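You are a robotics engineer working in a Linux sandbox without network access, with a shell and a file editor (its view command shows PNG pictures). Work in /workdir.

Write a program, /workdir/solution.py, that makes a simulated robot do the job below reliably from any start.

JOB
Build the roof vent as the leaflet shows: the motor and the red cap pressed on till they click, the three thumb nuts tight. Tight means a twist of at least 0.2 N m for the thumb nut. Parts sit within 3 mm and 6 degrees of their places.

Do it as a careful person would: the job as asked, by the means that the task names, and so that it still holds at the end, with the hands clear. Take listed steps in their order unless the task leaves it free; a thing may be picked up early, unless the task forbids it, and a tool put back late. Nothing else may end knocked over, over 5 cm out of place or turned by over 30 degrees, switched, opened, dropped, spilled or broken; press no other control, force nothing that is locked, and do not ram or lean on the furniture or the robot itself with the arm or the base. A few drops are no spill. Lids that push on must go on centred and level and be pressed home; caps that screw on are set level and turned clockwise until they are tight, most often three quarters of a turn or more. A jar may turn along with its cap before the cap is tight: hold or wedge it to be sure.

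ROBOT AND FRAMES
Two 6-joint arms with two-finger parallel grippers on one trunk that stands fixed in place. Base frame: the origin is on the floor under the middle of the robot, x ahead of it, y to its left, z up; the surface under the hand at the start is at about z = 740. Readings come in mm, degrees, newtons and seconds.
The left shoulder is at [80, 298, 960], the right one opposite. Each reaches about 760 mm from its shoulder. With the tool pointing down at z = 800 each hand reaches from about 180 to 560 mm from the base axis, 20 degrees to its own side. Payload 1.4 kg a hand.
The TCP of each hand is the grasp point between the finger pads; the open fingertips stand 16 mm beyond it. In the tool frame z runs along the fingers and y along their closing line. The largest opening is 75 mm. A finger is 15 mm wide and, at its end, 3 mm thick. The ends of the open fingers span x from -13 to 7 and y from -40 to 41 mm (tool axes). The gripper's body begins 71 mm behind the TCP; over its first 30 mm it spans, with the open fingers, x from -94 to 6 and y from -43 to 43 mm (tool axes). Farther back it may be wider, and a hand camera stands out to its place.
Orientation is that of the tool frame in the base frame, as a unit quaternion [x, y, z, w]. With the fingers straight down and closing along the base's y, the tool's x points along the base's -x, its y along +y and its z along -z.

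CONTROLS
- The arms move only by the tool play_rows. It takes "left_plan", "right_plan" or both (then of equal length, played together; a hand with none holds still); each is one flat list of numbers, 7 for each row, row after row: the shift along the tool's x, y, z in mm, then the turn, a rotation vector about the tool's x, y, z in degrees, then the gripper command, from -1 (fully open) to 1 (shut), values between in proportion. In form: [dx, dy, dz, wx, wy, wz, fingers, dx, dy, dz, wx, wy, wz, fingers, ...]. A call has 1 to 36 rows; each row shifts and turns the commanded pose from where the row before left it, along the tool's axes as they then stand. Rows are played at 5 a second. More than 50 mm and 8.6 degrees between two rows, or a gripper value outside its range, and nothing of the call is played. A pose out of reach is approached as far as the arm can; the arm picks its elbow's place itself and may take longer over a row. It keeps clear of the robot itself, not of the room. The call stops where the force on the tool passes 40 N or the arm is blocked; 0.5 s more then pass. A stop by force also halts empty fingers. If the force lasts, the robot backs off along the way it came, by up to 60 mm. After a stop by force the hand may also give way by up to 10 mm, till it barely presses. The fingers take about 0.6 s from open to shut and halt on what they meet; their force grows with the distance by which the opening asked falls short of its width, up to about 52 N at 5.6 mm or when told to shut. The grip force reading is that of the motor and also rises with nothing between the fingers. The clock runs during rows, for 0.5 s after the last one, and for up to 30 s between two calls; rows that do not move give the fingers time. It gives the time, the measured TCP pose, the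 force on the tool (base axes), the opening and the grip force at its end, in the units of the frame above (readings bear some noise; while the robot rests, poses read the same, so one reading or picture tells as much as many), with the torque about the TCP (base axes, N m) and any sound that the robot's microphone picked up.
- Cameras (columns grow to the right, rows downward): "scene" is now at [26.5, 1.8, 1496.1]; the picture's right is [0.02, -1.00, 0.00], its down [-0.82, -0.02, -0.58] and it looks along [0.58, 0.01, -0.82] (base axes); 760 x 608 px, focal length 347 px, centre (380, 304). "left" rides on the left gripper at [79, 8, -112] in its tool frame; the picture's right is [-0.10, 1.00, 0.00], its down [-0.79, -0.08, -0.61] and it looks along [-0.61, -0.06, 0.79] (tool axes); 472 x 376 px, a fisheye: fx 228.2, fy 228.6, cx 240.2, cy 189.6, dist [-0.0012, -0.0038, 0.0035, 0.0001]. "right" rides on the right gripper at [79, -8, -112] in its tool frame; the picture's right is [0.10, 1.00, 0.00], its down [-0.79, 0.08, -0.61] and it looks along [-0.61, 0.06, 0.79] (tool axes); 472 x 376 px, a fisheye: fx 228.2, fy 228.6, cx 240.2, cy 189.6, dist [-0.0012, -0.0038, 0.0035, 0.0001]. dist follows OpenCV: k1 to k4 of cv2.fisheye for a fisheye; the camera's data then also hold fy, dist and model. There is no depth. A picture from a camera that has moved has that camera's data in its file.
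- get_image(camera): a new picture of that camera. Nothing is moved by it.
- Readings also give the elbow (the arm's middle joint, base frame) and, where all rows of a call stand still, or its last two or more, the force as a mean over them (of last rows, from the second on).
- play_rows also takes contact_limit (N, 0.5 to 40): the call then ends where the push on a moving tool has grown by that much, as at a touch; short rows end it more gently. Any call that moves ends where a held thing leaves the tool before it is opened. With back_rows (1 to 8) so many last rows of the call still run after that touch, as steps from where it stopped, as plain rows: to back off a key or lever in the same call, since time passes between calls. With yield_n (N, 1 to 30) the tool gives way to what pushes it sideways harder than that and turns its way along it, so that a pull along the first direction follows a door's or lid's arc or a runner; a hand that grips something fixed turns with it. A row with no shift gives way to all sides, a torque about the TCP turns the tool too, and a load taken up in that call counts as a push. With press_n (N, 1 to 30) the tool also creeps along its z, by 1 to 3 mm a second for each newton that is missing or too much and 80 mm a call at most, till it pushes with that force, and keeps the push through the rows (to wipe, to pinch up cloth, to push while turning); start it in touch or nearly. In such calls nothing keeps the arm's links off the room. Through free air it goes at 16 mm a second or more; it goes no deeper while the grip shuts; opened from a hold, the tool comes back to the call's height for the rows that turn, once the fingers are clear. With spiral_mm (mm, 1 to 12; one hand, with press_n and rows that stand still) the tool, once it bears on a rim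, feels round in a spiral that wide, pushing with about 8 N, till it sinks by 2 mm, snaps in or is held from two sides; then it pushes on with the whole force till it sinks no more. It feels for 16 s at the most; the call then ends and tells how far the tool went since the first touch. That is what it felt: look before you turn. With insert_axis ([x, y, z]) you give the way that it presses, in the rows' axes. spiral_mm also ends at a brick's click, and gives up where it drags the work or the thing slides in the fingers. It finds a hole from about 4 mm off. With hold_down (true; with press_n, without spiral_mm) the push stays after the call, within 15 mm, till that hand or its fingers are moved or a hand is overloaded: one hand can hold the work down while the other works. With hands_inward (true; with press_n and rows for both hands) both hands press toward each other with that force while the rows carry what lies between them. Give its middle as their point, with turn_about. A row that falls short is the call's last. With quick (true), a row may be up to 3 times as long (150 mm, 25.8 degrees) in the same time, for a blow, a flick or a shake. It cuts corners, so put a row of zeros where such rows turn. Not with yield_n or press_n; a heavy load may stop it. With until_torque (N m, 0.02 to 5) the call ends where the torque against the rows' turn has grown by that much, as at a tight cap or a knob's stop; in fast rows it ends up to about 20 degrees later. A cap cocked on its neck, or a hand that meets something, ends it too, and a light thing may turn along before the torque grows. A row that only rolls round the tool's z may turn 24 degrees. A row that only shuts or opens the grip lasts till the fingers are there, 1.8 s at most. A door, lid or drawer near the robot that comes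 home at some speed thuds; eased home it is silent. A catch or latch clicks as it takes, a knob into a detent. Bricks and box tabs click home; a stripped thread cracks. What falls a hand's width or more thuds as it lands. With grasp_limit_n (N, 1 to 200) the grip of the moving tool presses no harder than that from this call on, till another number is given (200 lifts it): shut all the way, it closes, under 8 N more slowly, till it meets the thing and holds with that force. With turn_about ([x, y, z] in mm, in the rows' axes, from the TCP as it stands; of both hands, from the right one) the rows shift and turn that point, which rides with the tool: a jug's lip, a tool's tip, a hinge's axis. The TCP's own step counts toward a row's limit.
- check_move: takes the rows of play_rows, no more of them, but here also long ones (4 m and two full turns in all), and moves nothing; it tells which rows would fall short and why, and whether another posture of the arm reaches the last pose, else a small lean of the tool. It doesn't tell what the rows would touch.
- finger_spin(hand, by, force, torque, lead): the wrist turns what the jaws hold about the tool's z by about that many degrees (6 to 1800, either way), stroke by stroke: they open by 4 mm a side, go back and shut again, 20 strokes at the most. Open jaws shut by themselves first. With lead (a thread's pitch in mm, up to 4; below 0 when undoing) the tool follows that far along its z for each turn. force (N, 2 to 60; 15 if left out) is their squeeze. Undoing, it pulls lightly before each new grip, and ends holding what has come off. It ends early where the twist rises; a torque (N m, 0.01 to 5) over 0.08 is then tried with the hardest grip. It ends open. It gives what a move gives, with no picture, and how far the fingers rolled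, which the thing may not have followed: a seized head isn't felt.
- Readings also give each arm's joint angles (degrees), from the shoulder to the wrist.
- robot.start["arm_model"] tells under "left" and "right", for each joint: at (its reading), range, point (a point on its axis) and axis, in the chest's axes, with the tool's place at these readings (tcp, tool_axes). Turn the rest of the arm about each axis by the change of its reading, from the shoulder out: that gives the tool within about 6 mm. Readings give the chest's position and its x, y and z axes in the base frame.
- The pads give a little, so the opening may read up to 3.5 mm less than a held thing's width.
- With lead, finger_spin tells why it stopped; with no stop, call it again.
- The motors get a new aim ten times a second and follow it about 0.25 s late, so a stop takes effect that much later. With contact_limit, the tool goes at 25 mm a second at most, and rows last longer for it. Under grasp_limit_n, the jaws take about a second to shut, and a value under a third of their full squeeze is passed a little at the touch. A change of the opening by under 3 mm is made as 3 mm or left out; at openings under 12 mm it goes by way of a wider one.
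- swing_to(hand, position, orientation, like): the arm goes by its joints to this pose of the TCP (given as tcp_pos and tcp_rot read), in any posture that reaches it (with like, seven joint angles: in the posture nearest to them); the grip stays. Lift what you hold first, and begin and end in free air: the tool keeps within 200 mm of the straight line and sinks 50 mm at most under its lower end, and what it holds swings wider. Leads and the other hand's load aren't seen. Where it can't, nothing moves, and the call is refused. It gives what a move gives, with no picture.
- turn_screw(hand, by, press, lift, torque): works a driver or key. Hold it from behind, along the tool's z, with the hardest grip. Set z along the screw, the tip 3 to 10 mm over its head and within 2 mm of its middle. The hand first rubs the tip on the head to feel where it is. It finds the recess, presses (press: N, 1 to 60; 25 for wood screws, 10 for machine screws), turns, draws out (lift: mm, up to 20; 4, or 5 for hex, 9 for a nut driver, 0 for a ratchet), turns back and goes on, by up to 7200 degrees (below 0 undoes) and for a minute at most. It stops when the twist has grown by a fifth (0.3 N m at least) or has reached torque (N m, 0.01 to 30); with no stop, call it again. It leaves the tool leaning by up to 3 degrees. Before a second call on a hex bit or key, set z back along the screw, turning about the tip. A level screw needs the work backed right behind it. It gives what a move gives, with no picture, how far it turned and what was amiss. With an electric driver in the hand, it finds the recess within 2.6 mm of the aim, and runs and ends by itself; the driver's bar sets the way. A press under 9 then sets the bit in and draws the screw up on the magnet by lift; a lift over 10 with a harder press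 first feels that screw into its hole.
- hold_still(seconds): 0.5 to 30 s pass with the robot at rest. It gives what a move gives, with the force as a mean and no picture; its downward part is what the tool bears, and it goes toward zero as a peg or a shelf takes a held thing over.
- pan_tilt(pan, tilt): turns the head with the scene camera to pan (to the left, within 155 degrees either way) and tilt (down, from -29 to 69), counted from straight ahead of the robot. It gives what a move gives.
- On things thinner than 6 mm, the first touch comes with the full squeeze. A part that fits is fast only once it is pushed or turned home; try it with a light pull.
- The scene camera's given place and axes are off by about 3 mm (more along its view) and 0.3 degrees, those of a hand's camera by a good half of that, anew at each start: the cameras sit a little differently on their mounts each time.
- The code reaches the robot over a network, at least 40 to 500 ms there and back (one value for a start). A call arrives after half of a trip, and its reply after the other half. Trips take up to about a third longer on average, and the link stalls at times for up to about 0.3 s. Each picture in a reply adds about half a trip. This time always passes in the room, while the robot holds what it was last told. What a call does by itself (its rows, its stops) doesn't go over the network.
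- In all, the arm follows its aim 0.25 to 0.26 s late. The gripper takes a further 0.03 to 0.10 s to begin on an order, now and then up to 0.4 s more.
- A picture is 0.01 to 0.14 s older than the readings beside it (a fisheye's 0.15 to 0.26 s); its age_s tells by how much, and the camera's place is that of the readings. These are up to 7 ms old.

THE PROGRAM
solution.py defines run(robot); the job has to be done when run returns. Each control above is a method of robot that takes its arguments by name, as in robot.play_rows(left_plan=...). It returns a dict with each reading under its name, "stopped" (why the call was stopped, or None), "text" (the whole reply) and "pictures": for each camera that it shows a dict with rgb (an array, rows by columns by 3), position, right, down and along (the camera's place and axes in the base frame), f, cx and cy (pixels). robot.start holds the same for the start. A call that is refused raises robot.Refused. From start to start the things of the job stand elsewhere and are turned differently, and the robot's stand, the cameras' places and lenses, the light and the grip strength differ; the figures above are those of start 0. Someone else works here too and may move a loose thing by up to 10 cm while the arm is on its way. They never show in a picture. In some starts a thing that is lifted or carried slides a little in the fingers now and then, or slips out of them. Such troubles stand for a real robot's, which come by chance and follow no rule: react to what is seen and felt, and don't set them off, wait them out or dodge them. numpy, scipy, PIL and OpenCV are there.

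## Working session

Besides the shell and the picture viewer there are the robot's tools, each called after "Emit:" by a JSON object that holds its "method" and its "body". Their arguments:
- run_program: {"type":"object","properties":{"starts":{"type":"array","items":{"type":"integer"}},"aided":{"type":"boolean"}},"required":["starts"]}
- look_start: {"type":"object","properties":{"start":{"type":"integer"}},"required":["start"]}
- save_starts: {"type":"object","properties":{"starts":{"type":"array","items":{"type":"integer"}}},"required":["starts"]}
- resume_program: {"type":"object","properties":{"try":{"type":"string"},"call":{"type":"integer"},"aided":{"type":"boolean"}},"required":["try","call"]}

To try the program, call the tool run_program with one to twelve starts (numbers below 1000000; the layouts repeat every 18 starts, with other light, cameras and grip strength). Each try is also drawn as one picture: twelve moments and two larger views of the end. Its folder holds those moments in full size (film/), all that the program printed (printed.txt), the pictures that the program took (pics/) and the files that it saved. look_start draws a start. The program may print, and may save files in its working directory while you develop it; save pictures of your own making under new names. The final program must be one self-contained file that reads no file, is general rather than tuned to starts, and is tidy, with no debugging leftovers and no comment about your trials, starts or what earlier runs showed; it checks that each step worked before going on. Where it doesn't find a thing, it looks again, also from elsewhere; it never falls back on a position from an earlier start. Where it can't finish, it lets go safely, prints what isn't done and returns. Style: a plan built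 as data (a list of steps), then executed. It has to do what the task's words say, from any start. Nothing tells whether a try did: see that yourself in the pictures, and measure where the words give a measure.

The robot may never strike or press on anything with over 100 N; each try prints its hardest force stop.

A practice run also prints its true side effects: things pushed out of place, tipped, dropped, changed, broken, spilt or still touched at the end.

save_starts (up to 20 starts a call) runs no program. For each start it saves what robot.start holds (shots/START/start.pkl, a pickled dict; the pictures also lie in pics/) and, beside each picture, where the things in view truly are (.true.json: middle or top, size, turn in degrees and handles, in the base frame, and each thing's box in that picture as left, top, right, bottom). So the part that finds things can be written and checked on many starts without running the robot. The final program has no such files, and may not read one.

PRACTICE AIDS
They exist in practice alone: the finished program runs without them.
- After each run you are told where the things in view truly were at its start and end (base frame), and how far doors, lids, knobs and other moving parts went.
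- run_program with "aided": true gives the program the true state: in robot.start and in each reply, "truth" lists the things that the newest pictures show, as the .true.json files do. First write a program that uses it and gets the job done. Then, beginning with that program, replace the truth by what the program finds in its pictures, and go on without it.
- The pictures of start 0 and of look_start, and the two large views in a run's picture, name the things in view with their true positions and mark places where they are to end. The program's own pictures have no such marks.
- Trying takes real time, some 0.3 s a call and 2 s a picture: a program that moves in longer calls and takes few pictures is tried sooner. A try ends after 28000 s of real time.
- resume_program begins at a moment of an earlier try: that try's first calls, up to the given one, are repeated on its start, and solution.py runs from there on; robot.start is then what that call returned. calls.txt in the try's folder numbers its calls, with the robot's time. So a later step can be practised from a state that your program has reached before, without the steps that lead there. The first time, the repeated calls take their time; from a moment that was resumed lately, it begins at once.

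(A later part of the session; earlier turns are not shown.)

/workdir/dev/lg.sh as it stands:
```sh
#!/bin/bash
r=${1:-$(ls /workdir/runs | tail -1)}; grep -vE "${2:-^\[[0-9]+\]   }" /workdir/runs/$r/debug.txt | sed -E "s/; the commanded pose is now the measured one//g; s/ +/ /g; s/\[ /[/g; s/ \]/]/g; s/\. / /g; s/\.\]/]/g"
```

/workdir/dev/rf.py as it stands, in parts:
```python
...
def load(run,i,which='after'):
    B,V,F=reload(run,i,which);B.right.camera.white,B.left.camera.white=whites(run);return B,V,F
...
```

Emit:
{"method": "run_program", "body": {"starts": [222,223,224,225,226,227,228,229,230,231,232,233], "aided": true}}

```text
start 222: the program ran to its end; ended at 387 s after 164 calls; force stops 0; side effects: none; picture: runs/038_start222/film.png
truly, at the start (base frame, mm): fan wheel middle [659.0, 207.0, 752.0], turned -86.0 degrees; fly screen middle [685.0, 367.0, 764.0], turned -58.0 degrees; vent dome middle [514.0, -282.0, 768.0], turned -113.0 degrees; spacer sleeve middle [538.0, 280.0, 777.0], turned -92.0 degrees; spacer sleeve middle [536.0, 230.0, 777.0], turned -92.0 degrees; spacer sleeve middle [534.0, 180.0, 777.0], turned -92.0 degrees; fan motor middle [536.0, 332.0, 786.0], turned -92.0 degrees; shaft cap middle [480.0, 334.0, 761.0], turned -92.0 degrees; thumb nut middle [482.0, 282.0, 759.0], turned -92.0 degrees; thumb nut middle [480.0, 232.0, 759.0], turned -92.0 degrees; thumb nut middle [478.0, 182.0, 759.0], turned -92.0 degrees
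truly, at the end (base frame, mm): fan wheel middle [579.0, 1.0, 814.0], turned -95.0 degrees; fly screen middle [577.0, 1.0, 820.0], turned -115.0 degrees; vent dome middle [514.0, -282.0, 768.0], turned -113.0 degrees; spacer sleeve middle [535.0, 276.0, 777.0], turned -94.0 degrees; spacer sleeve middle [532.0, 227.0, 777.0], turned -91.0 degrees; spacer sleeve middle [529.0, 177.0, 777.0], turned -81.0 degrees; fan motor middle [579.0, 0.0, 796.0], turned -90.0 degrees; shaft cap middle [453.0, 165.0, 761.0], turned -27.0 degrees; thumb nut middle [480.0, 280.0, 759.0], turned -94.0 degrees; thumb nut middle [476.0, 231.0, 759.0], turned -94.0 degrees; thumb nut middle [473.0, 181.0, 759.0], turned -94.0 degrees; leaflet middle [833.0, 26.0, 873.0], turned -89.0 degrees; parts board middle [506.0, 253.0, 752.0], turned -94.0 degrees
wheel: the left arm was stopped (stopped in row 2 (left hand): the arm was blocked; the commanded pose is now the measured one); trying again
wheel: the left arm was stopped (stopped in row 24 (left hand): the arm was blocked (hand on something outside); the commanded pose is now the measured one); trying again
wheel: the fan wheel is not where it was; trying again

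start 223: the program ran to its end; ended at 333 s after 157 calls; force stops 0; side effects: none; picture: runs/038_start223/film.png
truly, at the start (base frame, mm): fan wheel middle [621.0, 217.0, 752.0], turned -107.0 degrees; fly screen middle [705.0, 368.0, 764.0], turned -102.0 degrees; vent dome middle [506.0, -245.0, 768.0], turned -79.0 degrees; spacer sleeve middle [444.0, 258.0, 777.0], turned -116.0 degrees; spacer sleeve middle [423.0, 213.0, 777.0], turned -116.0 degrees; spacer sleeve middle [401.0, 167.0, 777.0], turned -116.0 degrees; fan motor middle [463.0, 306.0, 786.0], turned -116.0 degrees; shaft cap middle [413.0, 330.0, 761.0], turned -116.0 degrees; thumb nut middle [394.0, 282.0, 759.0], turned -116.0 degrees; thumb nut middle [372.0, 237.0, 759.0], turned -116.0 degrees; thumb nut middle [350.0, 192.0, 759.0], turned -116.0 degrees; parts board middle [408.0, 247.0, 752.0], turned -116.0 degrees
truly, at the end (base frame, mm): fan wheel middle [621.0, 217.0, 752.0], turned -107.0 degrees; fly screen middle [579.0, 0.0, 820.0], turned -153.0 degrees; vent dome middle [473.0, -1.0, 829.0], turned -78.0 degrees; spacer sleeve middle [377.0, -101.0, 746.0], turned -175.0 degrees; spacer sleeve middle [442.0, 84.0, 746.0], turned -179.0 degrees; spacer sleeve middle [656.0, 0.0, 821.0], turned -135.0 degrees; fan motor middle [463.0, 306.0, 786.0], turned -116.0 degrees; shaft cap middle [412.0, 330.0, 761.0], turned -116.0 degrees; thumb nut middle [393.0, 282.0, 759.0], turned -116.0 degrees; thumb nut middle [372.0, 237.0, 759.0], turned -116.0 degrees; thumb nut middle [350.0, 192.0, 759.0], turned -116.0 degrees; parts board middle [408.0, 247.0, 752.0], turned -116.0 degrees; leaflet middle [907.0, -26.0, 873.0], turned -85.0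 degrees

start 224: the program ran to its end; ended at 161 s after 65 calls; force stops 0; side effects: none; picture: runs/038_start224/film.png
truly, at the start (base frame, mm): fan wheel middle [668.0, 184.0, 752.0], turned -87.0 degrees; fly screen middle [702.0, 356.0, 764.0], turned -77.0 degrees; vent dome middle [533.0, -286.0, 768.0], turned -109.0 degrees; spacer sleeve middle [536.0, 294.0, 777.0], turned -99.0 degrees; spacer sleeve middle [529.0, 244.0, 777.0], turned -99.0 degrees; spacer sleeve middle [521.0, 195.0, 777.0], turned -99.0 degrees; fan motor middle [540.0, 346.0, 786.0], turned -99.0 degrees; shaft cap middle [485.0, 354.0, 761.0], turned -99.0 degrees; thumb nut middle [481.0, 302.0, 759.0], turned -99.0 degrees; thumb nut middle [473.0, 253.0, 759.0], turned -99.0 degrees; thumb nut middle [466.0, 204.0, 759.0], turned -99.0 degrees; parts board middle [505.0, 273.0, 752.0], turned -99.0 degrees
truly, at the end (base frame, mm): fan wheel middle [668.0, 184.0, 752.0], turned -87.0 degrees; fly screen middle [586.0, 17.0, 827.0], turned -80.0 degrees; vent dome middle [533.0, -286.0, 768.0], turned -109.0 degrees; spacer sleeve middle [536.0, 294.0, 777.0], turned -99.0 degrees; spacer sleeve middle [528.0, 244.0, 777.0], turned -99.0 degrees; spacer sleeve middle [521.0, 195.0, 777.0], turned -99.0 degrees; fan motor middle [604.0, 0.0, 798.0], turned -102.0 degrees; shaft cap middle [485.0, 354.0, 761.0], turned -99.0 degrees; thumb nut middle [481.0, 302.0, 759.0], turned -99.0 degrees; thumb nut middle [473.0, 253.0, 759.0], turned -99.0 degrees; thumb nut middle [466.0, 203.0, 759.0], turned -99.0 degrees; leaflet middle [877.0, 26.0, 873.0], turned -98.0 degrees; parts board middle [505.0, 273.0, 752.0], turned -99.0 degrees

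start 225: the program ran to its end; ended at 185 s after 68 calls; force stops 0; side effects: none; picture: runs/038_start225/film.png
truly, at the start (base frame, mm): fan wheel middle [615.0, 181.0, 752.0], turned -80.0 degrees; fly screen middle [641.0, 380.0, 764.0], turned -76.0 degrees; vent dome middle [454.0, -272.0, 768.0], turned -104.0 degrees; spacer sleeve middle [456.0, 311.0, 777.0], turned -80.0 degrees; spacer sleeve middle [465.0, 262.0, 777.0], turned -80.0 degrees; spacer sleeve middle [474.0, 212.0, 777.0], turned -80.0 degrees; fan motor middle [443.0, 361.0, 786.0], turned -80.0 degrees; shaft cap middle [388.0, 352.0, 761.0], turned -80.0 degrees; thumb nut middle [401.0, 301.0, 759.0], turned -80.0 degrees; thumb nut middle [410.0, 252.0, 759.0], turned -80.0 degrees; thumb nut middle [419.0, 203.0, 759.0], turned -80.0 degrees; parts board middle [433.0, 281.0, 752.0], turned -80.0 degrees
truly, at the end (base frame, mm): fan wheel middle [615.0, 181.0, 752.0], turned -80.0 degrees; fly screen middle [587.0, 19.0, 828.0], turned -102.0 degrees; vent dome middle [454.0, -272.0, 768.0], turned -104.0 degrees; spacer sleeve middle [456.0, 311.0, 777.0], turned -80.0 degrees; spacer sleeve middle [465.0, 262.0, 777.0], turned -80.0 degrees; spacer sleeve middle [474.0, 213.0, 777.0], turned -80.0 degrees; fan motor middle [590.0, -24.0, 795.0], turned -139.0 degrees; shaft cap middle [388.0, 351.0, 761.0], turned -80.0 degrees; thumb nut middle [401.0, 301.0, 759.0], turned -80.0 degrees; thumb nut middle [410.0, 252.0, 759.0], turned -80.0 degrees; thumb nut middle [419.0, 203.0, 759.0], turned -80.0 degrees; leaflet middle [869.0, -31.0, 873.0], turned -105.0 degrees; parts board middle [433.0, 281.0, 752.0], turned -80.0 degrees

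start 226: the program ran to its end; ended at 164 s after 68 calls; force stops 0; side effects: none; picture: runs/038_start226/film.png
truly, at the start (base frame, mm): fan wheel middle [728.0, 182.0, 752.0], turned -97.0 degrees; fly screen middle [751.0, 363.0, 764.0], turned -102.0 degrees; vent dome middle [588.0, -280.0, 768.0], turned -109.0 degrees; spacer sleeve middle [486.0, 291.0, 777.0], turned -111.0 degrees; spacer sleeve middle [468.0, 245.0, 777.0], turned -111.0 degrees; spacer sleeve middle [450.0, 198.0, 777.0], turned -111.0 degrees; fan motor middle [501.0, 341.0, 786.0], turned -111.0 degrees; shaft cap middle [449.0, 361.0, 761.0], turned -111.0 degrees; thumb nut middle [434.0, 311.0, 759.0], turned -111.0 degrees; thumb nut middle [416.0, 265.0, 759.0], turned -111.0 degrees; thumb nut middle [398.0, 218.0, 759.0], turned -111.0 degrees; parts board middle [451.0, 278.0, 752.0], turned -111.0 degrees
truly, at the end (base frame, mm): fan wheel middle [592.0, -3.0, 807.0], turned -121.0 degrees; fly screen middle [751.0, 363.0, 764.0], turned -102.0 degrees; vent dome middle [588.0, -280.0, 768.0], turned -109.0 degrees; spacer sleeve middle [486.0, 291.0, 777.0], turned -111.0 degrees; spacer sleeve middle [468.0, 245.0, 777.0], turned -111.0 degrees; spacer sleeve middle [450.0, 198.0, 777.0], turned -111.0 degrees; fan motor middle [554.0, -9.0, 796.0], turned -123.0 degrees; shaft cap middle [449.0, 361.0, 761.0], turned -111.0 degrees; thumb nut middle [434.0, 311.0, 759.0], turned -111.0 degrees; thumb nut middle [416.0, 265.0, 759.0], turned -111.0 degrees; thumb nut middle [398.0, 218.0, 759.0], turned -111.0 degrees; parts board middle [451.0, 278.0, 752.0], turned -111.0 degrees; leaflet middle [906.0, -31.0, 873.0], turned -91.0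 degrees

start 227: the program ran to its end; ended at 457 s after 208 calls; force stops 0; side effects: none; picture: runs/038_start227/film.png
truly, at the start (base frame, mm): fan wheel middle [641.0, 197.0, 752.0], turned -88.0 degrees; fly screen middle [728.0, 356.0, 764.0], turned -77.0 degrees; vent dome middle [555.0, -262.0, 768.0], turned -63.0 degrees; spacer sleeve middle [460.0, 270.0, 777.0], turned -111.0 degrees; spacer sleeve middle [442.0, 223.0, 777.0], turned -111.0 degrees; spacer sleeve middle [424.0, 177.0, 777.0], turned -111.0 degrees; fan motor middle [475.0, 320.0, 786.0], turned -111.0 degrees; shaft cap middle [423.0, 340.0, 761.0], turned -111.0 degrees; thumb nut middle [408.0, 290.0, 759.0], turned -111.0 degrees; thumb nut middle [390.0, 244.0, 759.0], turned -111.0 degrees; thumb nut middle [372.0, 197.0, 759.0], turned -111.0 degrees; parts board middle [425.0, 257.0, 752.0], turned -111.0 degrees
truly, at the end (base frame, mm): fan wheel middle [641.0, 197.0, 752.0], turned -88.0 degrees; fly screen middle [728.0, 356.0, 764.0], turned -77.0 degrees; vent dome middle [579.0, 0.0, 854.0], turned -90.0 degrees; spacer sleeve middle [540.0, -67.0, 821.0], turned -145.0 degrees; spacer sleeve middle [540.0, 66.0, 821.0], turned -126.0 degrees; fan motor middle [475.0, 320.0, 786.0], turned -112.0 degrees; shaft cap middle [423.0, 340.0, 761.0], turned -112.0 degrees; thumb nut middle [541.0, -67.0, 863.0], turned -137.0 degrees; thumb nut middle [540.0, 67.0, 863.0], turned -116.0 degrees; thumb nut middle [593.0, 36.0, 864.0], turned -106.0 degrees; leaflet middle [852.0, -5.0, 873.0], turned -87.0 degrees; parts board middle [424.0, 257.0, 752.0], turned -112.0 degrees

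start 228: the program ran to its end; ended at 172 s after 79 calls; force stops 0; side effects: none; picture: runs/038_start228/film.png
truly, at the start (base frame, mm): fan wheel middle [552.0, 223.0, 752.0], turned -102.0 degrees; fly screen middle [785.0, 354.0, 764.0], turned -78.0 degrees; vent dome middle [549.0, -275.0, 768.0], turned -60.0 degrees; spacer sleeve middle [425.0, 289.0, 777.0], turned -79.0 degrees; spacer sleeve middle [435.0, 240.0, 777.0], turned -79.0 degrees; spacer sleeve middle [444.0, 191.0, 777.0], turned -79.0 degrees; fan motor middle [411.0, 339.0, 786.0], turned -79.0 degrees; shaft cap middle [356.0, 328.0, 761.0], turned -79.0 degrees; thumb nut middle [370.0, 278.0, 759.0], turned -79.0 degrees; thumb nut middle [380.0, 229.0, 759.0], turned -79.0 degrees; thumb nut middle [390.0, 180.0, 759.0], turned -79.0 degrees; parts board middle [402.0, 259.0, 752.0], turned -79.0 degrees
truly, at the end (base frame, mm): fan wheel middle [578.0, 8.0, 843.0], turned -146.0 degrees; fly screen middle [785.0, 354.0, 764.0], turned -78.0 degrees; vent dome middle [549.0, -275.0, 768.0], turned -60.0 degrees; spacer sleeve middle [425.0, 289.0, 777.0], turned -79.0 degrees; spacer sleeve middle [435.0, 240.0, 777.0], turned -79.0 degrees; spacer sleeve middle [444.0, 191.0, 777.0], turned -79.0 degrees; fan motor middle [579.0, 0.0, 796.0], turned -127.0 degrees; shaft cap middle [356.0, 328.0, 761.0], turned -79.0 degrees; thumb nut middle [370.0, 278.0, 759.0], turned -79.0 degrees; thumb nut middle [380.0, 229.0, 759.0], turned -79.0 degrees; thumb nut middle [390.0, 180.0, 759.0], turned -79.0 degrees; parts board middle [402.0, 259.0, 752.0], turned -79.0 degrees; leaflet middle [873.0, 25.0, 873.0], turned -76.0 degrees

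start 229: the program ran to its end; ended at 468 s after 308 calls; force stops 0; side effects: none; picture: runs/038_start229/film.png
truly, at the start (base frame, mm): fan wheel middle [620.0, 295.0, 752.0], turned -83.0 degrees; fly screen middle [707.0, 477.0, 764.0], turned -94.0 degrees; vent dome middle [538.0, -199.0, 768.0], turned -68.0 degrees; spacer sleeve middle [436.0, 270.0, 777.0], turned -125.0 degrees; spacer sleeve middle [407.0, 229.0, 777.0], turned -125.0 degrees; spacer sleeve middle [378.0, 188.0, 777.0], turned -125.0 degrees; fan motor middle [462.0, 315.0, 786.0], turned -125.0 degrees; shaft cap middle [416.0, 347.0, 761.0], turned -125.0 degrees; thumb nut middle [390.0, 302.0, 759.0], turned -125.0 degrees; thumb nut middle [361.0, 261.0, 759.0], turned -125.0 degrees; thumb nut middle [332.0, 220.0, 759.0], turned -125.0 degrees; parts board middle [398.0, 265.0, 752.0], turned -125.0 degrees
truly, at the end (base frame, mm): fan wheel middle [600.0, 120.0, 796.0], turned -58.0 degrees; fly screen middle [707.0, 477.0, 764.0], turned -94.0 degrees; vent dome middle [538.0, -199.0, 768.0], turned -68.0 degrees; spacer sleeve middle [436.0, 270.0, 777.0], turned -125.0 degrees; spacer sleeve middle [407.0, 229.0, 777.0], turned -125.0 degrees; spacer sleeve middle [378.0, 188.0, 777.0], turned -125.0 degrees; fan motor middle [579.0, 100.0, 796.0], turned 173.0 degrees; shaft cap middle [416.0, 347.0, 761.0], turned -125.0 degrees; thumb nut middle [390.0, 302.0, 759.0], turned -125.0 degrees; thumb nut middle [361.0, 261.0, 759.0], turned -125.0 degrees; thumb nut middle [332.0, 220.0, 759.0], turned -125.0 degrees; parts board middle [398.0, 265.0, 752.0], turned -125.0 degrees; leaflet middle [911.0, 115.0, 873.0], turned -87.0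 degrees
motor: the motor does not go in; trying again

start 230: the program ran to its end; ended at 129 s after 55 calls; force stops 0; side effects: none; picture: runs/038_start230/film.png
truly, at the start (base frame, mm): fan wheel middle [650.0, 228.0, 752.0], turned -102.0 degrees; fly screen middle [686.0, 380.0, 764.0], turned -96.0 degrees; vent dome middle [566.0, -233.0, 768.0], turned -54.0 degrees; spacer sleeve middle [535.0, 301.0, 777.0], turned -98.0 degrees; spacer sleeve middle [529.0, 252.0, 777.0], turned -98.0 degrees; spacer sleeve middle [522.0, 202.0, 777.0], turned -98.0 degrees; fan motor middle [538.0, 353.0, 786.0], turned -98.0 degrees; shaft cap middle [482.0, 361.0, 761.0], turned -98.0 degrees; thumb nut middle [480.0, 309.0, 759.0], turned -98.0 degrees; thumb nut middle [473.0, 259.0, 759.0], turned -98.0 degrees; thumb nut middle [466.0, 210.0, 759.0], turned -98.0 degrees
truly, at the end (base frame, mm): fan wheel middle [696.0, 189.0, 752.0], turned -109.0 degrees; fly screen middle [686.0, 380.0, 764.0], turned -96.0 degrees; vent dome middle [566.0, -233.0, 768.0], turned -54.0 degrees; spacer sleeve middle [535.0, 301.0, 777.0], turned -97.0 degrees; spacer sleeve middle [528.0, 252.0, 777.0], turned -97.0 degrees; spacer sleeve middle [522.0, 202.0, 777.0], turned -97.0 degrees; fan motor middle [579.0, 0.0, 796.0], turned -136.0 degrees; shaft cap middle [482.0, 361.0, 761.0], turned -97.0 degrees; thumb nut middle [479.0, 309.0, 759.0], turned -97.0 degrees; thumb nut middle [473.0, 259.0, 759.0], turned -97.0 degrees; thumb nut middle [466.0, 210.0, 759.0], turned -97.0 degrees; parts board middle [504.0, 280.0, 752.0], turned -97.0 degrees; leaflet middle [856.0, 1.0, 873.0], turned -94.0 degrees

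start 231: the program ran to its end; ended at 239 s after 97 calls; force stops 0; side effects: none; picture: runs/038_start231/film.png
truly, at the start (base frame, mm): fan wheel middle [640.0, 209.0, 752.0], turned -101.0 degrees; fly screen middle [662.0, 379.0, 764.0], turned -82.0 degrees; vent dome middle [507.0, -246.0, 768.0], turned -105.0 degrees; spacer sleeve middle [480.0, 305.0, 777.0], turned -75.0 degrees; spacer sleeve middle [493.0, 256.0, 777.0], turned -75.0 degrees; spacer sleeve middle [507.0, 208.0, 777.0], turned -75.0 degrees; fan motor middle [463.0, 354.0, 786.0], turned -75.0 degrees; shaft cap middle [409.0, 339.0, 761.0], turned -75.0 degrees; thumb nut middle [426.0, 290.0, 759.0], turned -75.0 degrees; thumb nut middle [439.0, 242.0, 759.0], turned -75.0 degrees; thumb nut middle [453.0, 193.0, 759.0], turned -75.0 degrees; parts board middle [460.0, 273.0, 752.0], turned -75.0 degrees
truly, at the end (base frame, mm): fan wheel middle [590.0, 22.0, 817.0], turned -93.0 degrees; fly screen middle [596.0, 31.0, 827.0], turned -113.0 degrees; vent dome middle [507.0, -246.0, 768.0], turned -105.0 degrees; spacer sleeve middle [480.0, 305.0, 777.0], turned -75.0 degrees; spacer sleeve middle [493.0, 257.0, 777.0], turned -75.0 degrees; spacer sleeve middle [506.0, 208.0, 777.0], turned -75.0 degrees; fan motor middle [579.0, 0.0, 796.0], turned -124.0 degrees; shaft cap middle [408.0, 339.0, 761.0], turned -75.0 degrees; thumb nut middle [426.0, 290.0, 759.0], turned -75.0 degrees; thumb nut middle [439.0, 242.0, 759.0], turned -75.0 degrees; thumb nut middle [452.0, 193.0, 759.0], turned -75.0 degrees; leaflet middle [838.0, -17.0, 873.0], turned -91.0 degrees; parts board middle [459.0, 273.0, 752.0], turned -75.0 degrees

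start 232: the program ran to its end; ended at 281 s after 117 calls; force stops 0; side effects: none; picture: runs/038_start232/film.png
truly, at the start (base frame, mm): fan wheel middle [678.0, 180.0, 752.0], turned -101.0 degrees; fly screen middle [740.0, 376.0, 764.0], turned -98.0 degrees; vent dome middle [516.0, -308.0, 768.0], turned -84.0 degrees; spacer sleeve middle [493.0, 218.0, 777.0], turned -121.0 degrees; spacer sleeve middle [467.0, 175.0, 777.0], turned -121.0 degrees; spacer sleeve middle [441.0, 132.0, 777.0], turned -121.0 degrees; fan motor middle [516.0, 264.0, 786.0], turned -121.0 degrees; shaft cap middle [468.0, 293.0, 761.0], turned -121.0 degrees; thumb nut middle [444.0, 246.0, 759.0], turned -121.0 degrees; thumb nut middle [419.0, 203.0, 759.0], turned -121.0 degrees; thumb nut middle [393.0, 160.0, 759.0], turned -121.0 degrees; parts board middle [456.0, 210.0, 752.0], turned -121.0 degrees
truly, at the end (base frame, mm): fan wheel middle [577.0, 27.0, 817.0], turned -110.0 degrees; fly screen middle [740.0, 376.0, 764.0], turned -98.0 degrees; vent dome middle [580.0, -10.0, 866.0], turned -87.0 degrees; spacer sleeve middle [492.0, 218.0, 777.0], turned -121.0 degrees; spacer sleeve middle [467.0, 175.0, 777.0], turned -121.0 degrees; spacer sleeve middle [441.0, 132.0, 777.0], turned -121.0 degrees; fan motor middle [579.0, 0.0, 796.0], turned -115.0 degrees; shaft cap middle [468.0, 293.0, 761.0], turned -121.0 degrees; thumb nut middle [444.0, 246.0, 759.0], turned -121.0 degrees; thumb nut middle [419.0, 203.0, 759.0], turned -121.0 degrees; thumb nut middle [393.0, 160.0, 759.0], turned -121.0 degrees; parts board middle [456.0, 210.0, 752.0], turned -121.0 degrees; leaflet middle [874.0, -43.0, 873.0], turned -89.0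 degrees
motor: the motor slipped out of the fingers; trying again

start 233: the program ran to its end; ended at 300 s after 128 calls; force stops 0; side effects: none; picture: runs/038_start233/film.png
truly, at the start (base frame, mm): fan wheel middle [673.0, 218.0, 752.0], turned -120.0 degrees; fly screen middle [705.0, 378.0, 764.0], turned -103.0 degrees; vent dome middle [526.0, -302.0, 768.0], turned -88.0 degrees; spacer sleeve middle [493.0, 305.0, 777.0], turned -76.0 degrees; spacer sleeve middle [505.0, 256.0, 777.0], turned -76.0 degrees; spacer sleeve middle [517.0, 208.0, 777.0], turned -76.0 degrees; fan motor middle [477.0, 354.0, 786.0], turned -76.0 degrees; shaft cap middle [423.0, 341.0, 761.0], turned -76.0 degrees; thumb nut middle [439.0, 291.0, 759.0], turned -76.0 degrees; thumb nut middle [451.0, 243.0, 759.0], turned -76.0 degrees; thumb nut middle [463.0, 194.0, 759.0], turned -76.0 degrees; parts board middle [472.0, 274.0, 752.0], turned -76.0 degrees
truly, at the end (base frame, mm): fan wheel middle [579.0, 1.0, 814.0], turned -116.0 degrees; fly screen middle [578.0, -1.0, 820.0], turned -177.0 degrees; vent dome middle [526.0, -302.0, 768.0], turned -88.0 degrees; spacer sleeve middle [493.0, 305.0, 777.0], turned -76.0 degrees; spacer sleeve middle [505.0, 256.0, 777.0], turned -76.0 degrees; spacer sleeve middle [517.0, 208.0, 777.0], turned -76.0 degrees; fan motor middle [579.0, 0.0, 796.0], turned -113.0 degrees; shaft cap middle [658.0, 304.0, 749.0], turned -170.0 degrees; thumb nut middle [439.0, 291.0, 759.0], turned -76.0 degrees; thumb nut middle [451.0, 243.0, 759.0], turned -76.0 degrees; thumb nut middle [463.0, 194.0, 759.0], turned -76.0 degrees; leaflet middle [885.0, -23.0, 873.0], turned -84.0 degrees; parts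 board middle [472.0, 274.0, 752.0], turned -76.0 degrees
```

```bash
cd /workdir && bash dev/lg.sh 038_start222 'pulse' | sed -n 1,95p | cut -c1-200
```

```text
[1] move l to [240 450 1000] err [0.5 -0.3 -0.5] eq [-0.2 -0.1 0.2 -0.2 -0.5 -0.2] F [0 -1 -1] gap 75.0
[2] move r to [240 -450 1000] err [0.7 -0.3 -0.8] eq [0.1 -0.3 0.4 -0.6 0 0.1] F [-1 0 -1] gap 75.0
[4] SURVEY vent base [583 4 740] 0 0.55
[4] SURVEY parts board [511 260 740] -92 0.52
[4] SURVEY wheel [661 211 740] 18 0.43
[4] SURVEY screen [687 373 740] 2 0.91
[4] SURVEY dome [517 -280 740] 0 0.83
[5] SEEN leaflet [833 26 873] yaw -89.0 tilt 0
[5] move r to [523 -31 930] err [1.4 0.9 2.3] eq [-0 -0.3 0.3 -0.7 -0 0] F [0 0 0] gap 75.0
[6] M1 r[2.6 0.5 -0.3][0.2 0.4 -0.3] vent 0.93/474 
[7] move r to [528 -91 905] err [0.7 -0.6 -1.9] eq [-0.1 0.2 0.2 -0.4 -0.2 -0.2] F [2 0 0] gap 75.0
[8] M2 r[1.2 -2 0.1][-0.2 0.2 -0.2] vent 0.89/463 
[9] move r to [523 -1 905] err [-0 -0.2 -0.6] eq [0 0.3 -0.4 0.5 0.1 -0] F [1 1 1] gap 75.0
[10] M3 r[0.4 0.4 -0.9][0.1 0.1 0.1] vent 0.91/507 
[11] move r to [240 -450 1000] err [-1.9 0.9 -2.1] eq [-0.1 0.2 0.3 0.2 0 -0.2] F [-1 1 -1] gap 75.0
[12] move l to [523 39 930] err [-0.1 -0.9 -1.5] eq [0.1 -0.1 0.6 -0.7 0.1 0.1] F [-1 0 0] gap 75.0
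[13] M4 l[-12.8 -5.8 3.7][1.1 -2 2] vent 0.94/423 
[14] move l to [528 99 905] err [1 -0.3 -0.1] eq [0 0.1 -0.1 -0.1 0 -0.1] F [0 0 0] gap 75.0
[15] M5 l[-0.4 1.1 1.9][-0.1 0 -0] vent 0.93/466 
[16] move l to [523 9 904] err [-0.1 -0.3 0.6] eq [-0 -0 -0.2 0.2 -0.2 0.2] F [-2 1 -1] gap 75.0
[17] M6 l[0.2 1.7 -1.2][-0.1 0 0.1] vent 0.93/509 
[17] VARIANT 6 /workdir/runs/038_start222
[17] STEP motor
[17] SNAP motor t 54.6
[17] grips l 32 [(-8, 52, 1), (-6, 52, 1)]
[18] move l to [511 339 902] err [6.1 1 3.4] eq [-0 0.1 -0.5 -1 -0 -0.2] F [1 0 -1] gap 75.0
[19] M7 l[0.2 -3.9 0.5][-0.3 -0.2 -0.1] motor[0.1 0.2 0.1][-0.1 -0 0] 0.64/80 parts board[1.2 -1 0][0 0 -0.4] 0.91/101 vent 0.87/261 g2
[19] grips l 32 [(-8, 52, 1), (-6, 52, 1)]
[20] move l to [537 336 816] err [-0.9 -0.8 -0.9] eq [0 0 0 0.2 -0.1 0.2] F [0 0 0] gap 75.0
[21] M8 l[-0.5 -1.2 -0.7][-0.3 0.1 -0.1] motor[-0.5 0.4 0.3][0.2 0.2 -0] 0.58/134 parts board[-0.2 0.5 0][0 0 0] 0.88/92 vent 0.87/134 g2
[22] move l to [538 337 789] err [-2.4 -2.4 -2.1] eq [0.3 -0 0.5 -0.1 0 0] F [-1 -1 1] gap 58.1
[23] M9 l[-0.3 0.1 0.4][-0 -0.1 -0] motor[-0.5 0.4 0][-0.2 0.2 0] 0.58/130 parts board[0.5 -0.1 0][0 0 -0.2] 0.89/113 vent 0.60/86 g2
[24] trim True 1 [-0.4 -0.2 1] [0.5 -0.8 0.3]
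[25] jaws (0, 50, 7) gap 31.0 grip 46.0 F [0 -1 0]
[26] move l to [539 336 812] err [1.3 -0.3 1.1] eq [0.1 0 -0.5 0.7 0 -0] F [2 0 -2] gap 31.0
[27] move l to [581 5 855] err [-0.1 0.2 -1.6] eq [-0 0.1 0.1 -0.2 -0.1 -0.5] F [-1 1 -2] gap 31.0
[28] move r to [561 -155 857] err [0 -1.3 -1.3] eq [-0.1 -0.3 0.7 -0.8 0.3 0.3] F [-3 0 0] gap 75.0
[30] M10 l[-0.9 2.1 -0.1][0.4 0.2 0.1] r[2.1 0.5 2][0 -0.3 -0.1] motor[-0.5 -0.4 0.1][0.4 -0.6 -0.1] 0.70/182 vent 0.92/800 g2
[30] sight foot [0 3.7 71.3] ax [-0.01 -0.01] F [-1 1 -1] gap 31.0 TRUE [578 4 112] y-91 t0 f70
[30] present foot [0 3.7 71.3] ax [-0.01 -0.01] F [-1 1 -1] gap 31.0 
[31] move l to [582 3 821] err [-0.7 -0 0.4] eq [0 -0.3 0.5 -0.3 -0.1 -0.3] F [-2 1 -1] gap 31.0
[32] trim True 1 [0.1 0.6 2.2] [0.2 -0.2 -0.4]
[34] M11 l[0.7 0.6 -0.1][0.1 0.3 -0.3] r[-0 -0.1 0][0 -0 -0] motor[0.3 -0.5 -0.1][0.6 -0.5 -0.6] 0.69/121 vent 0.85/806 g2
[34] sight foot [0.7 0.5 36.9] ax [0.01 0] F [-1 0 -1] gap 31.0 TRUE [579 1 78] y-91 t0 f36
[34] align foot [0.7 0.5 36.9] ax [0.01 0] F [-1 0 -1] gap 31.0 
[35] dip[7.9] foot [-0.2 0.5 32.7] ax [0.01 -0] F [-1 1 -1] gap 31.0 
[36] wiggle[] foot [-0.4 -0.3 27.2] ax [0.01 -0] F [1 1 1] gap 31.0 
[38] M12 l[0.8 0.3 -0.3][-0.1 0.5 0] r[0.1 -0.3 -0.1][-0 -0 -0.1] motor[1.9 0.2 0.3][0.5 -1.3 -0.5] 0.70/91 vent 0.82/808 g3
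[38] sight foot [-0.9 0.2 25.2] ax [0.01 0] F [1 1 1] gap 31.0 TRUE [579 0 69] y-91 t0 f27
[39] move l to [582 4 797] err [0.7 -0.6 3.7] eq [0.1 -0.4 0.3 -0.4 0.2 -0] F [-1 1 -2] gap 31.0
[39] lower foot [0.3 -0.7 16.3] ax [-0 0] F [-1 1 -2] gap 31.0 
[40] push[12] foot [0.7 -1.3 13.9] ax [-0.01 0] F [-2 0 3] gap 31.0 
[41] !! play_rows None ['heard: snap']
[41] push[17] foot [0.7 -1 12.6] ax [-0.01 -0] F [-2 2 2] gap 31.0 
[42] jaws (44,) gap 44.0 grip 0.1 F [1 0 0]
[44] move l to [575 4 833] err [0.7 0.7 0.5] eq [-0.1 0.1 -0.6 0.7 -0.1 0.2] F [1 -1 0] gap 44.0
[46] M13 l[0.2 -0.1 -0.7][0 0.1 -0.1] r[-0 0.2 0.1][0 -0 0] motor[-0.3 -0.1 0.5][0.1 0.5 -0] 0.53/118 vent 0.86/856 g2
[46] INSPECT motor True [0.3 15.5] seat 14.5 TRUE [579 0 56] y-90 t0 f14
[46] STEP wheel
[46] SNAP wheel t 119.4
[46] grips l 27 [(-8, 49, 1), (-42, 49, 1)]
[47] move l to [632 215 901] err [-1.2 0.9 -5.7] eq [-0 0.3 0.6 -0.3 0.1 -0] F [-2 0 -1] gap 75.0
[48] M14 l[-2 -0.8 -0.1][-0.1 0.1 -0.5] wheel[2.9 -1.3 0][0 0 -0.9] 0.72/216 vent 0.93/226 g2
[48] grips l 20 [(-44, 49, 1), (-42, 49, 1)]
[49] move l to [662 214 797] err [2.1 -0.5 8.3] eq [0.1 -0.3 -1 0.9 0 -0.1] F [2 -1 1] gap 75.0
[50] M15 l[-1 -1.5 1.1][-0.2 -0.2 -0.5] wheel[5.7 -1.6 0][0 0 0.1] 0.48/264 vent 0.71/195 g2
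[51] move l to [667 211 770] err [6.4 -0.6 6.6] eq [-0 0.4 -1.5 -0.5 -0.2 0.2] F [3 0 0] gap 56.1
[52] M16 l[-0 -0.2 -0.3][0 0.1 0] wheel[1.7 -2.4 0][0 0 -2.4] 0.26/277 vent 0.39/131 g2
[59] SEEN fan wheel [655 206 752] yaw -84.0 tilt 0
[60] SEEN fan wheel [652 201 752] yaw -78.0 tilt 0
[60] !! play_rows stopped in row 2 (left hand): the arm was blocked []
[60] SNAP rec60 t 147.2
[61] SEEN fan wheel [645 201 752] yaw -73.0 tilt 0
[62] jaws (68.1,) gap 68.0 grip 0.1 F [-4 0 4]
[62] grips l 3 [(27, 55, 1), (-6, 55, 1)]
[62] grips r -91 [(-8, 43, 1), (30, 43, 1)]
[63] SEEN fan wheel [642 204 752] yaw -60.0 tilt 0
[63] SEEN spacer sleeve [535 276 777] yaw -94.0 tilt 0
[63] SEEN spacer sleeve [537 221 778] yaw -94.0 tilt 21
[63] SEEN spacer sleeve [529 177 777] yaw -81.0 tilt 0
[63] SEEN thumb nut [476 231 759] yaw -94.0 tilt 0
[63] SEEN thumb nut [473 181 759] yaw -94.0 tilt 0
[63] SEEN parts board [506 253 752] yaw -94.0 tilt 0
[63] !! play_rows stopped in row 24 (left hand): the arm was blocked (hand on something outside) []
[63] RECOVER wheel Trouble('the left arm was stopped (stopped in row 24 (left hand): the arm was blocked (hand on something outside))') ['carry_out', 'install', 'fetch', 'travel', 'move', 'play']
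[63] SNAP rec63 t 157.7
[63] grips l 3 [(27, 55, 1), (-6, 55, 1)]
[63] grips r -91 [(-8, 43, 1), (30, 43, 1)]
[64] SEEN spacer sleeve [532 227 777] yaw -91.0 tilt 0
[65] move l to [646 193 902] err [1.7 -0.4 4.9] eq [-0.1 -0.6 0.5 -0.8 -0.2 0.2] F [0 1 0] gap 74.8
[66] M17 l[-0.3 -0.1 -0.6][0.1 0.1 -0.1] wheel[-5.5 -0.4 0][0 0 3.7] 0.13/119 vent 1.00/24 g2
[66] RECOVER wheel Lost('the fan wheel is not where it was') ['carry_out', 'install', 'fetch', 'spot']
[66] SNAP rec66 t 162.4
[67] move l to [240 450 1000] err [-5.8 -2.8 -6.4] eq [-0.1 0.1 1.4 0.3 0 -0.3] F [-1 0 -1] gap 74.8
[68] move r to [240 -450 1000] err [-1.5 3.5 -0.3] eq [0.2 -0.7 0.7 0 -0.2 0.4] F [-1 0 0] gap 75.0
```

```bash
cd /workdir && export OMP_NUM_THREADS=1; cat dev/sh.py; python3 dev/sh.py 038_start222 0.85 14 15 16 17; grep -E "^\[(5[2-9]|6[0-3])\]" runs/038_start222/debug.txt | sed -E 's/ +/ /g' | cut -c1-170; python3 -c "
import pickle,numpy as np
L=pickle.load(open('runs/038_start222/calls.pkl','rb'))
for n,name,k,r in L:
    if 47<=n<=63 and 'left_tcp_pos' in r: print(n,name,r['left_tcp_pos'],r['left_joint angles'],r['left_contact_force'],r['left_torque'])"
```

```text
import sys,cv2,numpy as np
sys.path.insert(0,'/workdir/dev');from util import *
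run=sys.argv[1];k=float(sys.argv[2]);ims=[]
for i in sys.argv[3:]:
    im=cv2.imread(f'/workdir/runs/{run}/m{int(i):03d}.jpg')[...,::-1]
    for j in range(0,im.shape[1],720): ims.append(cv2.putText(up(im[:,j:j+720],k),i,(5,25),0,.8,(255,255,0),2))
save('a',tile(ims,int(1950//(720*k))))
[52] M16 l[-0. -0.2 -0.3][0. 0.1 0. ] wheel[ 1.7 -2.4 0. ][ 0. 0. -2.4] 0.26/277 vent 0.39/131 g2
[54] pulse [ 0. 0.85 0. 0.31 -0.64 0. ] [ 0.02 2.59 -2.9 2.3 -0.81 0.02]
[55] pulse [ 0. -0.52 0. 0.46 0. -0.45] [ 0.04 -2.3 1.88 -0.73 0.02 -0.3 ]
[56] pulse [ 0. 0.87 0. 0. 0. -0.84] [-0.04 2.13 -1.26 0.94 -0.11 -0.81]
[57] pulse [ 0. -0.69 0. 0. 0. 0. ] [ 0.06 1.63 -3.31 1.86 0.08 -0. ]
[58] pulse [ 0. -0.82 0. 0.53 0. 0. ] [-0.01 2.74 -3.99 3.35 0.01 0. ]
[59] SEEN fan wheel [655. 206. 752.] yaw -84.0 tilt 0
[59] pulse [ 0. -1.5 0. 0. 0. 0. ] [-0.09 -2.56 -1.23 0.2 -0.01 0.01]
[60] SEEN fan wheel [652. 201. 752.] yaw -78.0 tilt 0
[60] !! play_rows stopped in row 2 (left hand): the arm was blocked; the commanded pose is now the measured one []
[60] RECOVER wheel Trouble('the left arm was stopped (stopped in row 2 (left hand): the arm was blocked; the commanded pose is now the measured one)') ['carry_out', 'inst
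[60] SNAP rec60 t 147.2
[61] SEEN fan wheel [645. 201. 752.] yaw -73.0 tilt 0
[62] jaws (68.1,) gap 68.0 grip 0.1 F [-4 0 4]
[62] grips l 3 [(27, 55, 1), (-6, 55, 1)]
[62] grips r -91 [(-8, 43, 1), (30, 43, 1)]
[63] SEEN fan wheel [642. 204. 752.] yaw -60.0 tilt 0
[63] SEEN spacer sleeve [535. 276. 777.] yaw -94.0 tilt 0
[63] SEEN spacer sleeve [537. 221. 778.] yaw -94.0 tilt 21
[63] SEEN spacer sleeve [529. 177. 777.] yaw -81.0 tilt 0
[63] SEEN thumb nut [476. 231. 759.] yaw -94.0 tilt 0
[63] SEEN thumb nut [473. 181. 759.] yaw -94.0 tilt 0
[63] SEEN parts board [506. 253. 752.] yaw -94.0 tilt 0
[63] !! play_rows stopped in row 24 (left hand): the arm was blocked (hand on something outside); the commanded pose is now the measured one []
[63] RECOVER wheel Trouble('the left arm was stopped (stopped in row 24 (left hand): the arm was blocked (hand on something outside); the commanded pose is now the measur
[63] SNAP rec63 t 157.7
[63] grips l 3 [(27, 55, 1), (-6, 55, 1)]
[63] grips r -91 [(-8, 43, 1), (30, 43, 1)]
47 play_rows [635.5, 214.3, 877.6] [8.9, 55.3, 0.0, 50.0, 42.1, 90.7, -3.3] [-2.2, 0.3, -1.0] [-0.01, -0.03, -0.02]
49 play_rows [672.5, 208.4, 786.6] [2.9, 72.0, 0.0, 41.3, 33.2, 60.4, -34.0] [1.8, -0.6, 0.7] [-0.01, -0.01, 0.01]
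51 play_rows [683.3, 207.1, 756.3] [2.9, 78.7, 0.0, 35.2, 31.7, 60.4, -33.5] [2.9, -0.4, -0.4] [0.0, -0.05, -0.02]
53 swing_to [684.0, 207.2, 756.1] [2.9, 79.1, 0.0, 34.5, 32.0, 60.4, -33.5] [5.2, 0.6, -0.9] [0.01, 0.01, -0.01]
54 play_rows [677.6, 204.9, 743.3] [2.9, 81.3, 0.0, 32.3, 34.0, 59.6, -33.5] [0.9, -0.1, -0.1] [-0.03, -0.01, -0.05]
55 play_rows [680.5, 204.6, 757.4] [3.0, 79.0, 0.0, 34.2, 33.3, 59.6, -33.8] [-0.6, 0.3, 0.4] [-0.02, 0.0, 0.02]
56 play_rows [675.2, 205.4, 741.1] [2.9, 81.1, 0.0, 32.9, 34.2, 59.5, -34.6] [1.3, 0.1, -1.1] [0.0, -0.02, -0.02]
57 play_rows [676.8, 204.9, 740.6] [3.0, 82.7, 0.0, 29.6, 36.1, 59.6, -34.6] [6.2, 0.3, -0.9] [0.02, 0.08, -0.01]
58 play_rows [670.9, 205.4, 730.4] [3.0, 85.5, 0.0, 25.6, 39.4, 59.6, -34.6] [6.4, -0.8, -0.9] [0.05, 0.06, 0.02]
59 play_rows [684.9, 205.6, 764.3] [2.9, 83.0, 0.0, 24.4, 39.6, 59.6, -34.6] [-0.6, 0.3, 1.5] [0.02, 0.0, 0.02]
60 play_rows [657.0, 205.4, 705.9] [2.9, 90.2, 0.0, 20.4, 43.8, 59.0, -35.1] [3.1, 0.3, -0.6] [-0.01, -0.01, 0.03]
61 swing_to [674.9, 204.9, 719.1] [2.9, 90.3, 0.0, 18.6, 41.0, 59.0, -35.2] [3.0, -0.2, 2.6] [0.08, -0.1, 0.0]
62 play_rows [675.3, 203.5, 735.0] [3.0, 88.8, 0.0, 18.2, 42.9, 58.8, -35.3] [-4.2, 0.2, 4.2] [0.1, -0.17, 0.03]
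63 play_rows [638.4, 236.9, 911.3] [16.0, 56.3, 0.0, 47.1, 43.5, 132.4, 25.5] [-3.7, 3.2, 0.4] [-0.13, -0.01, -0.1]
```

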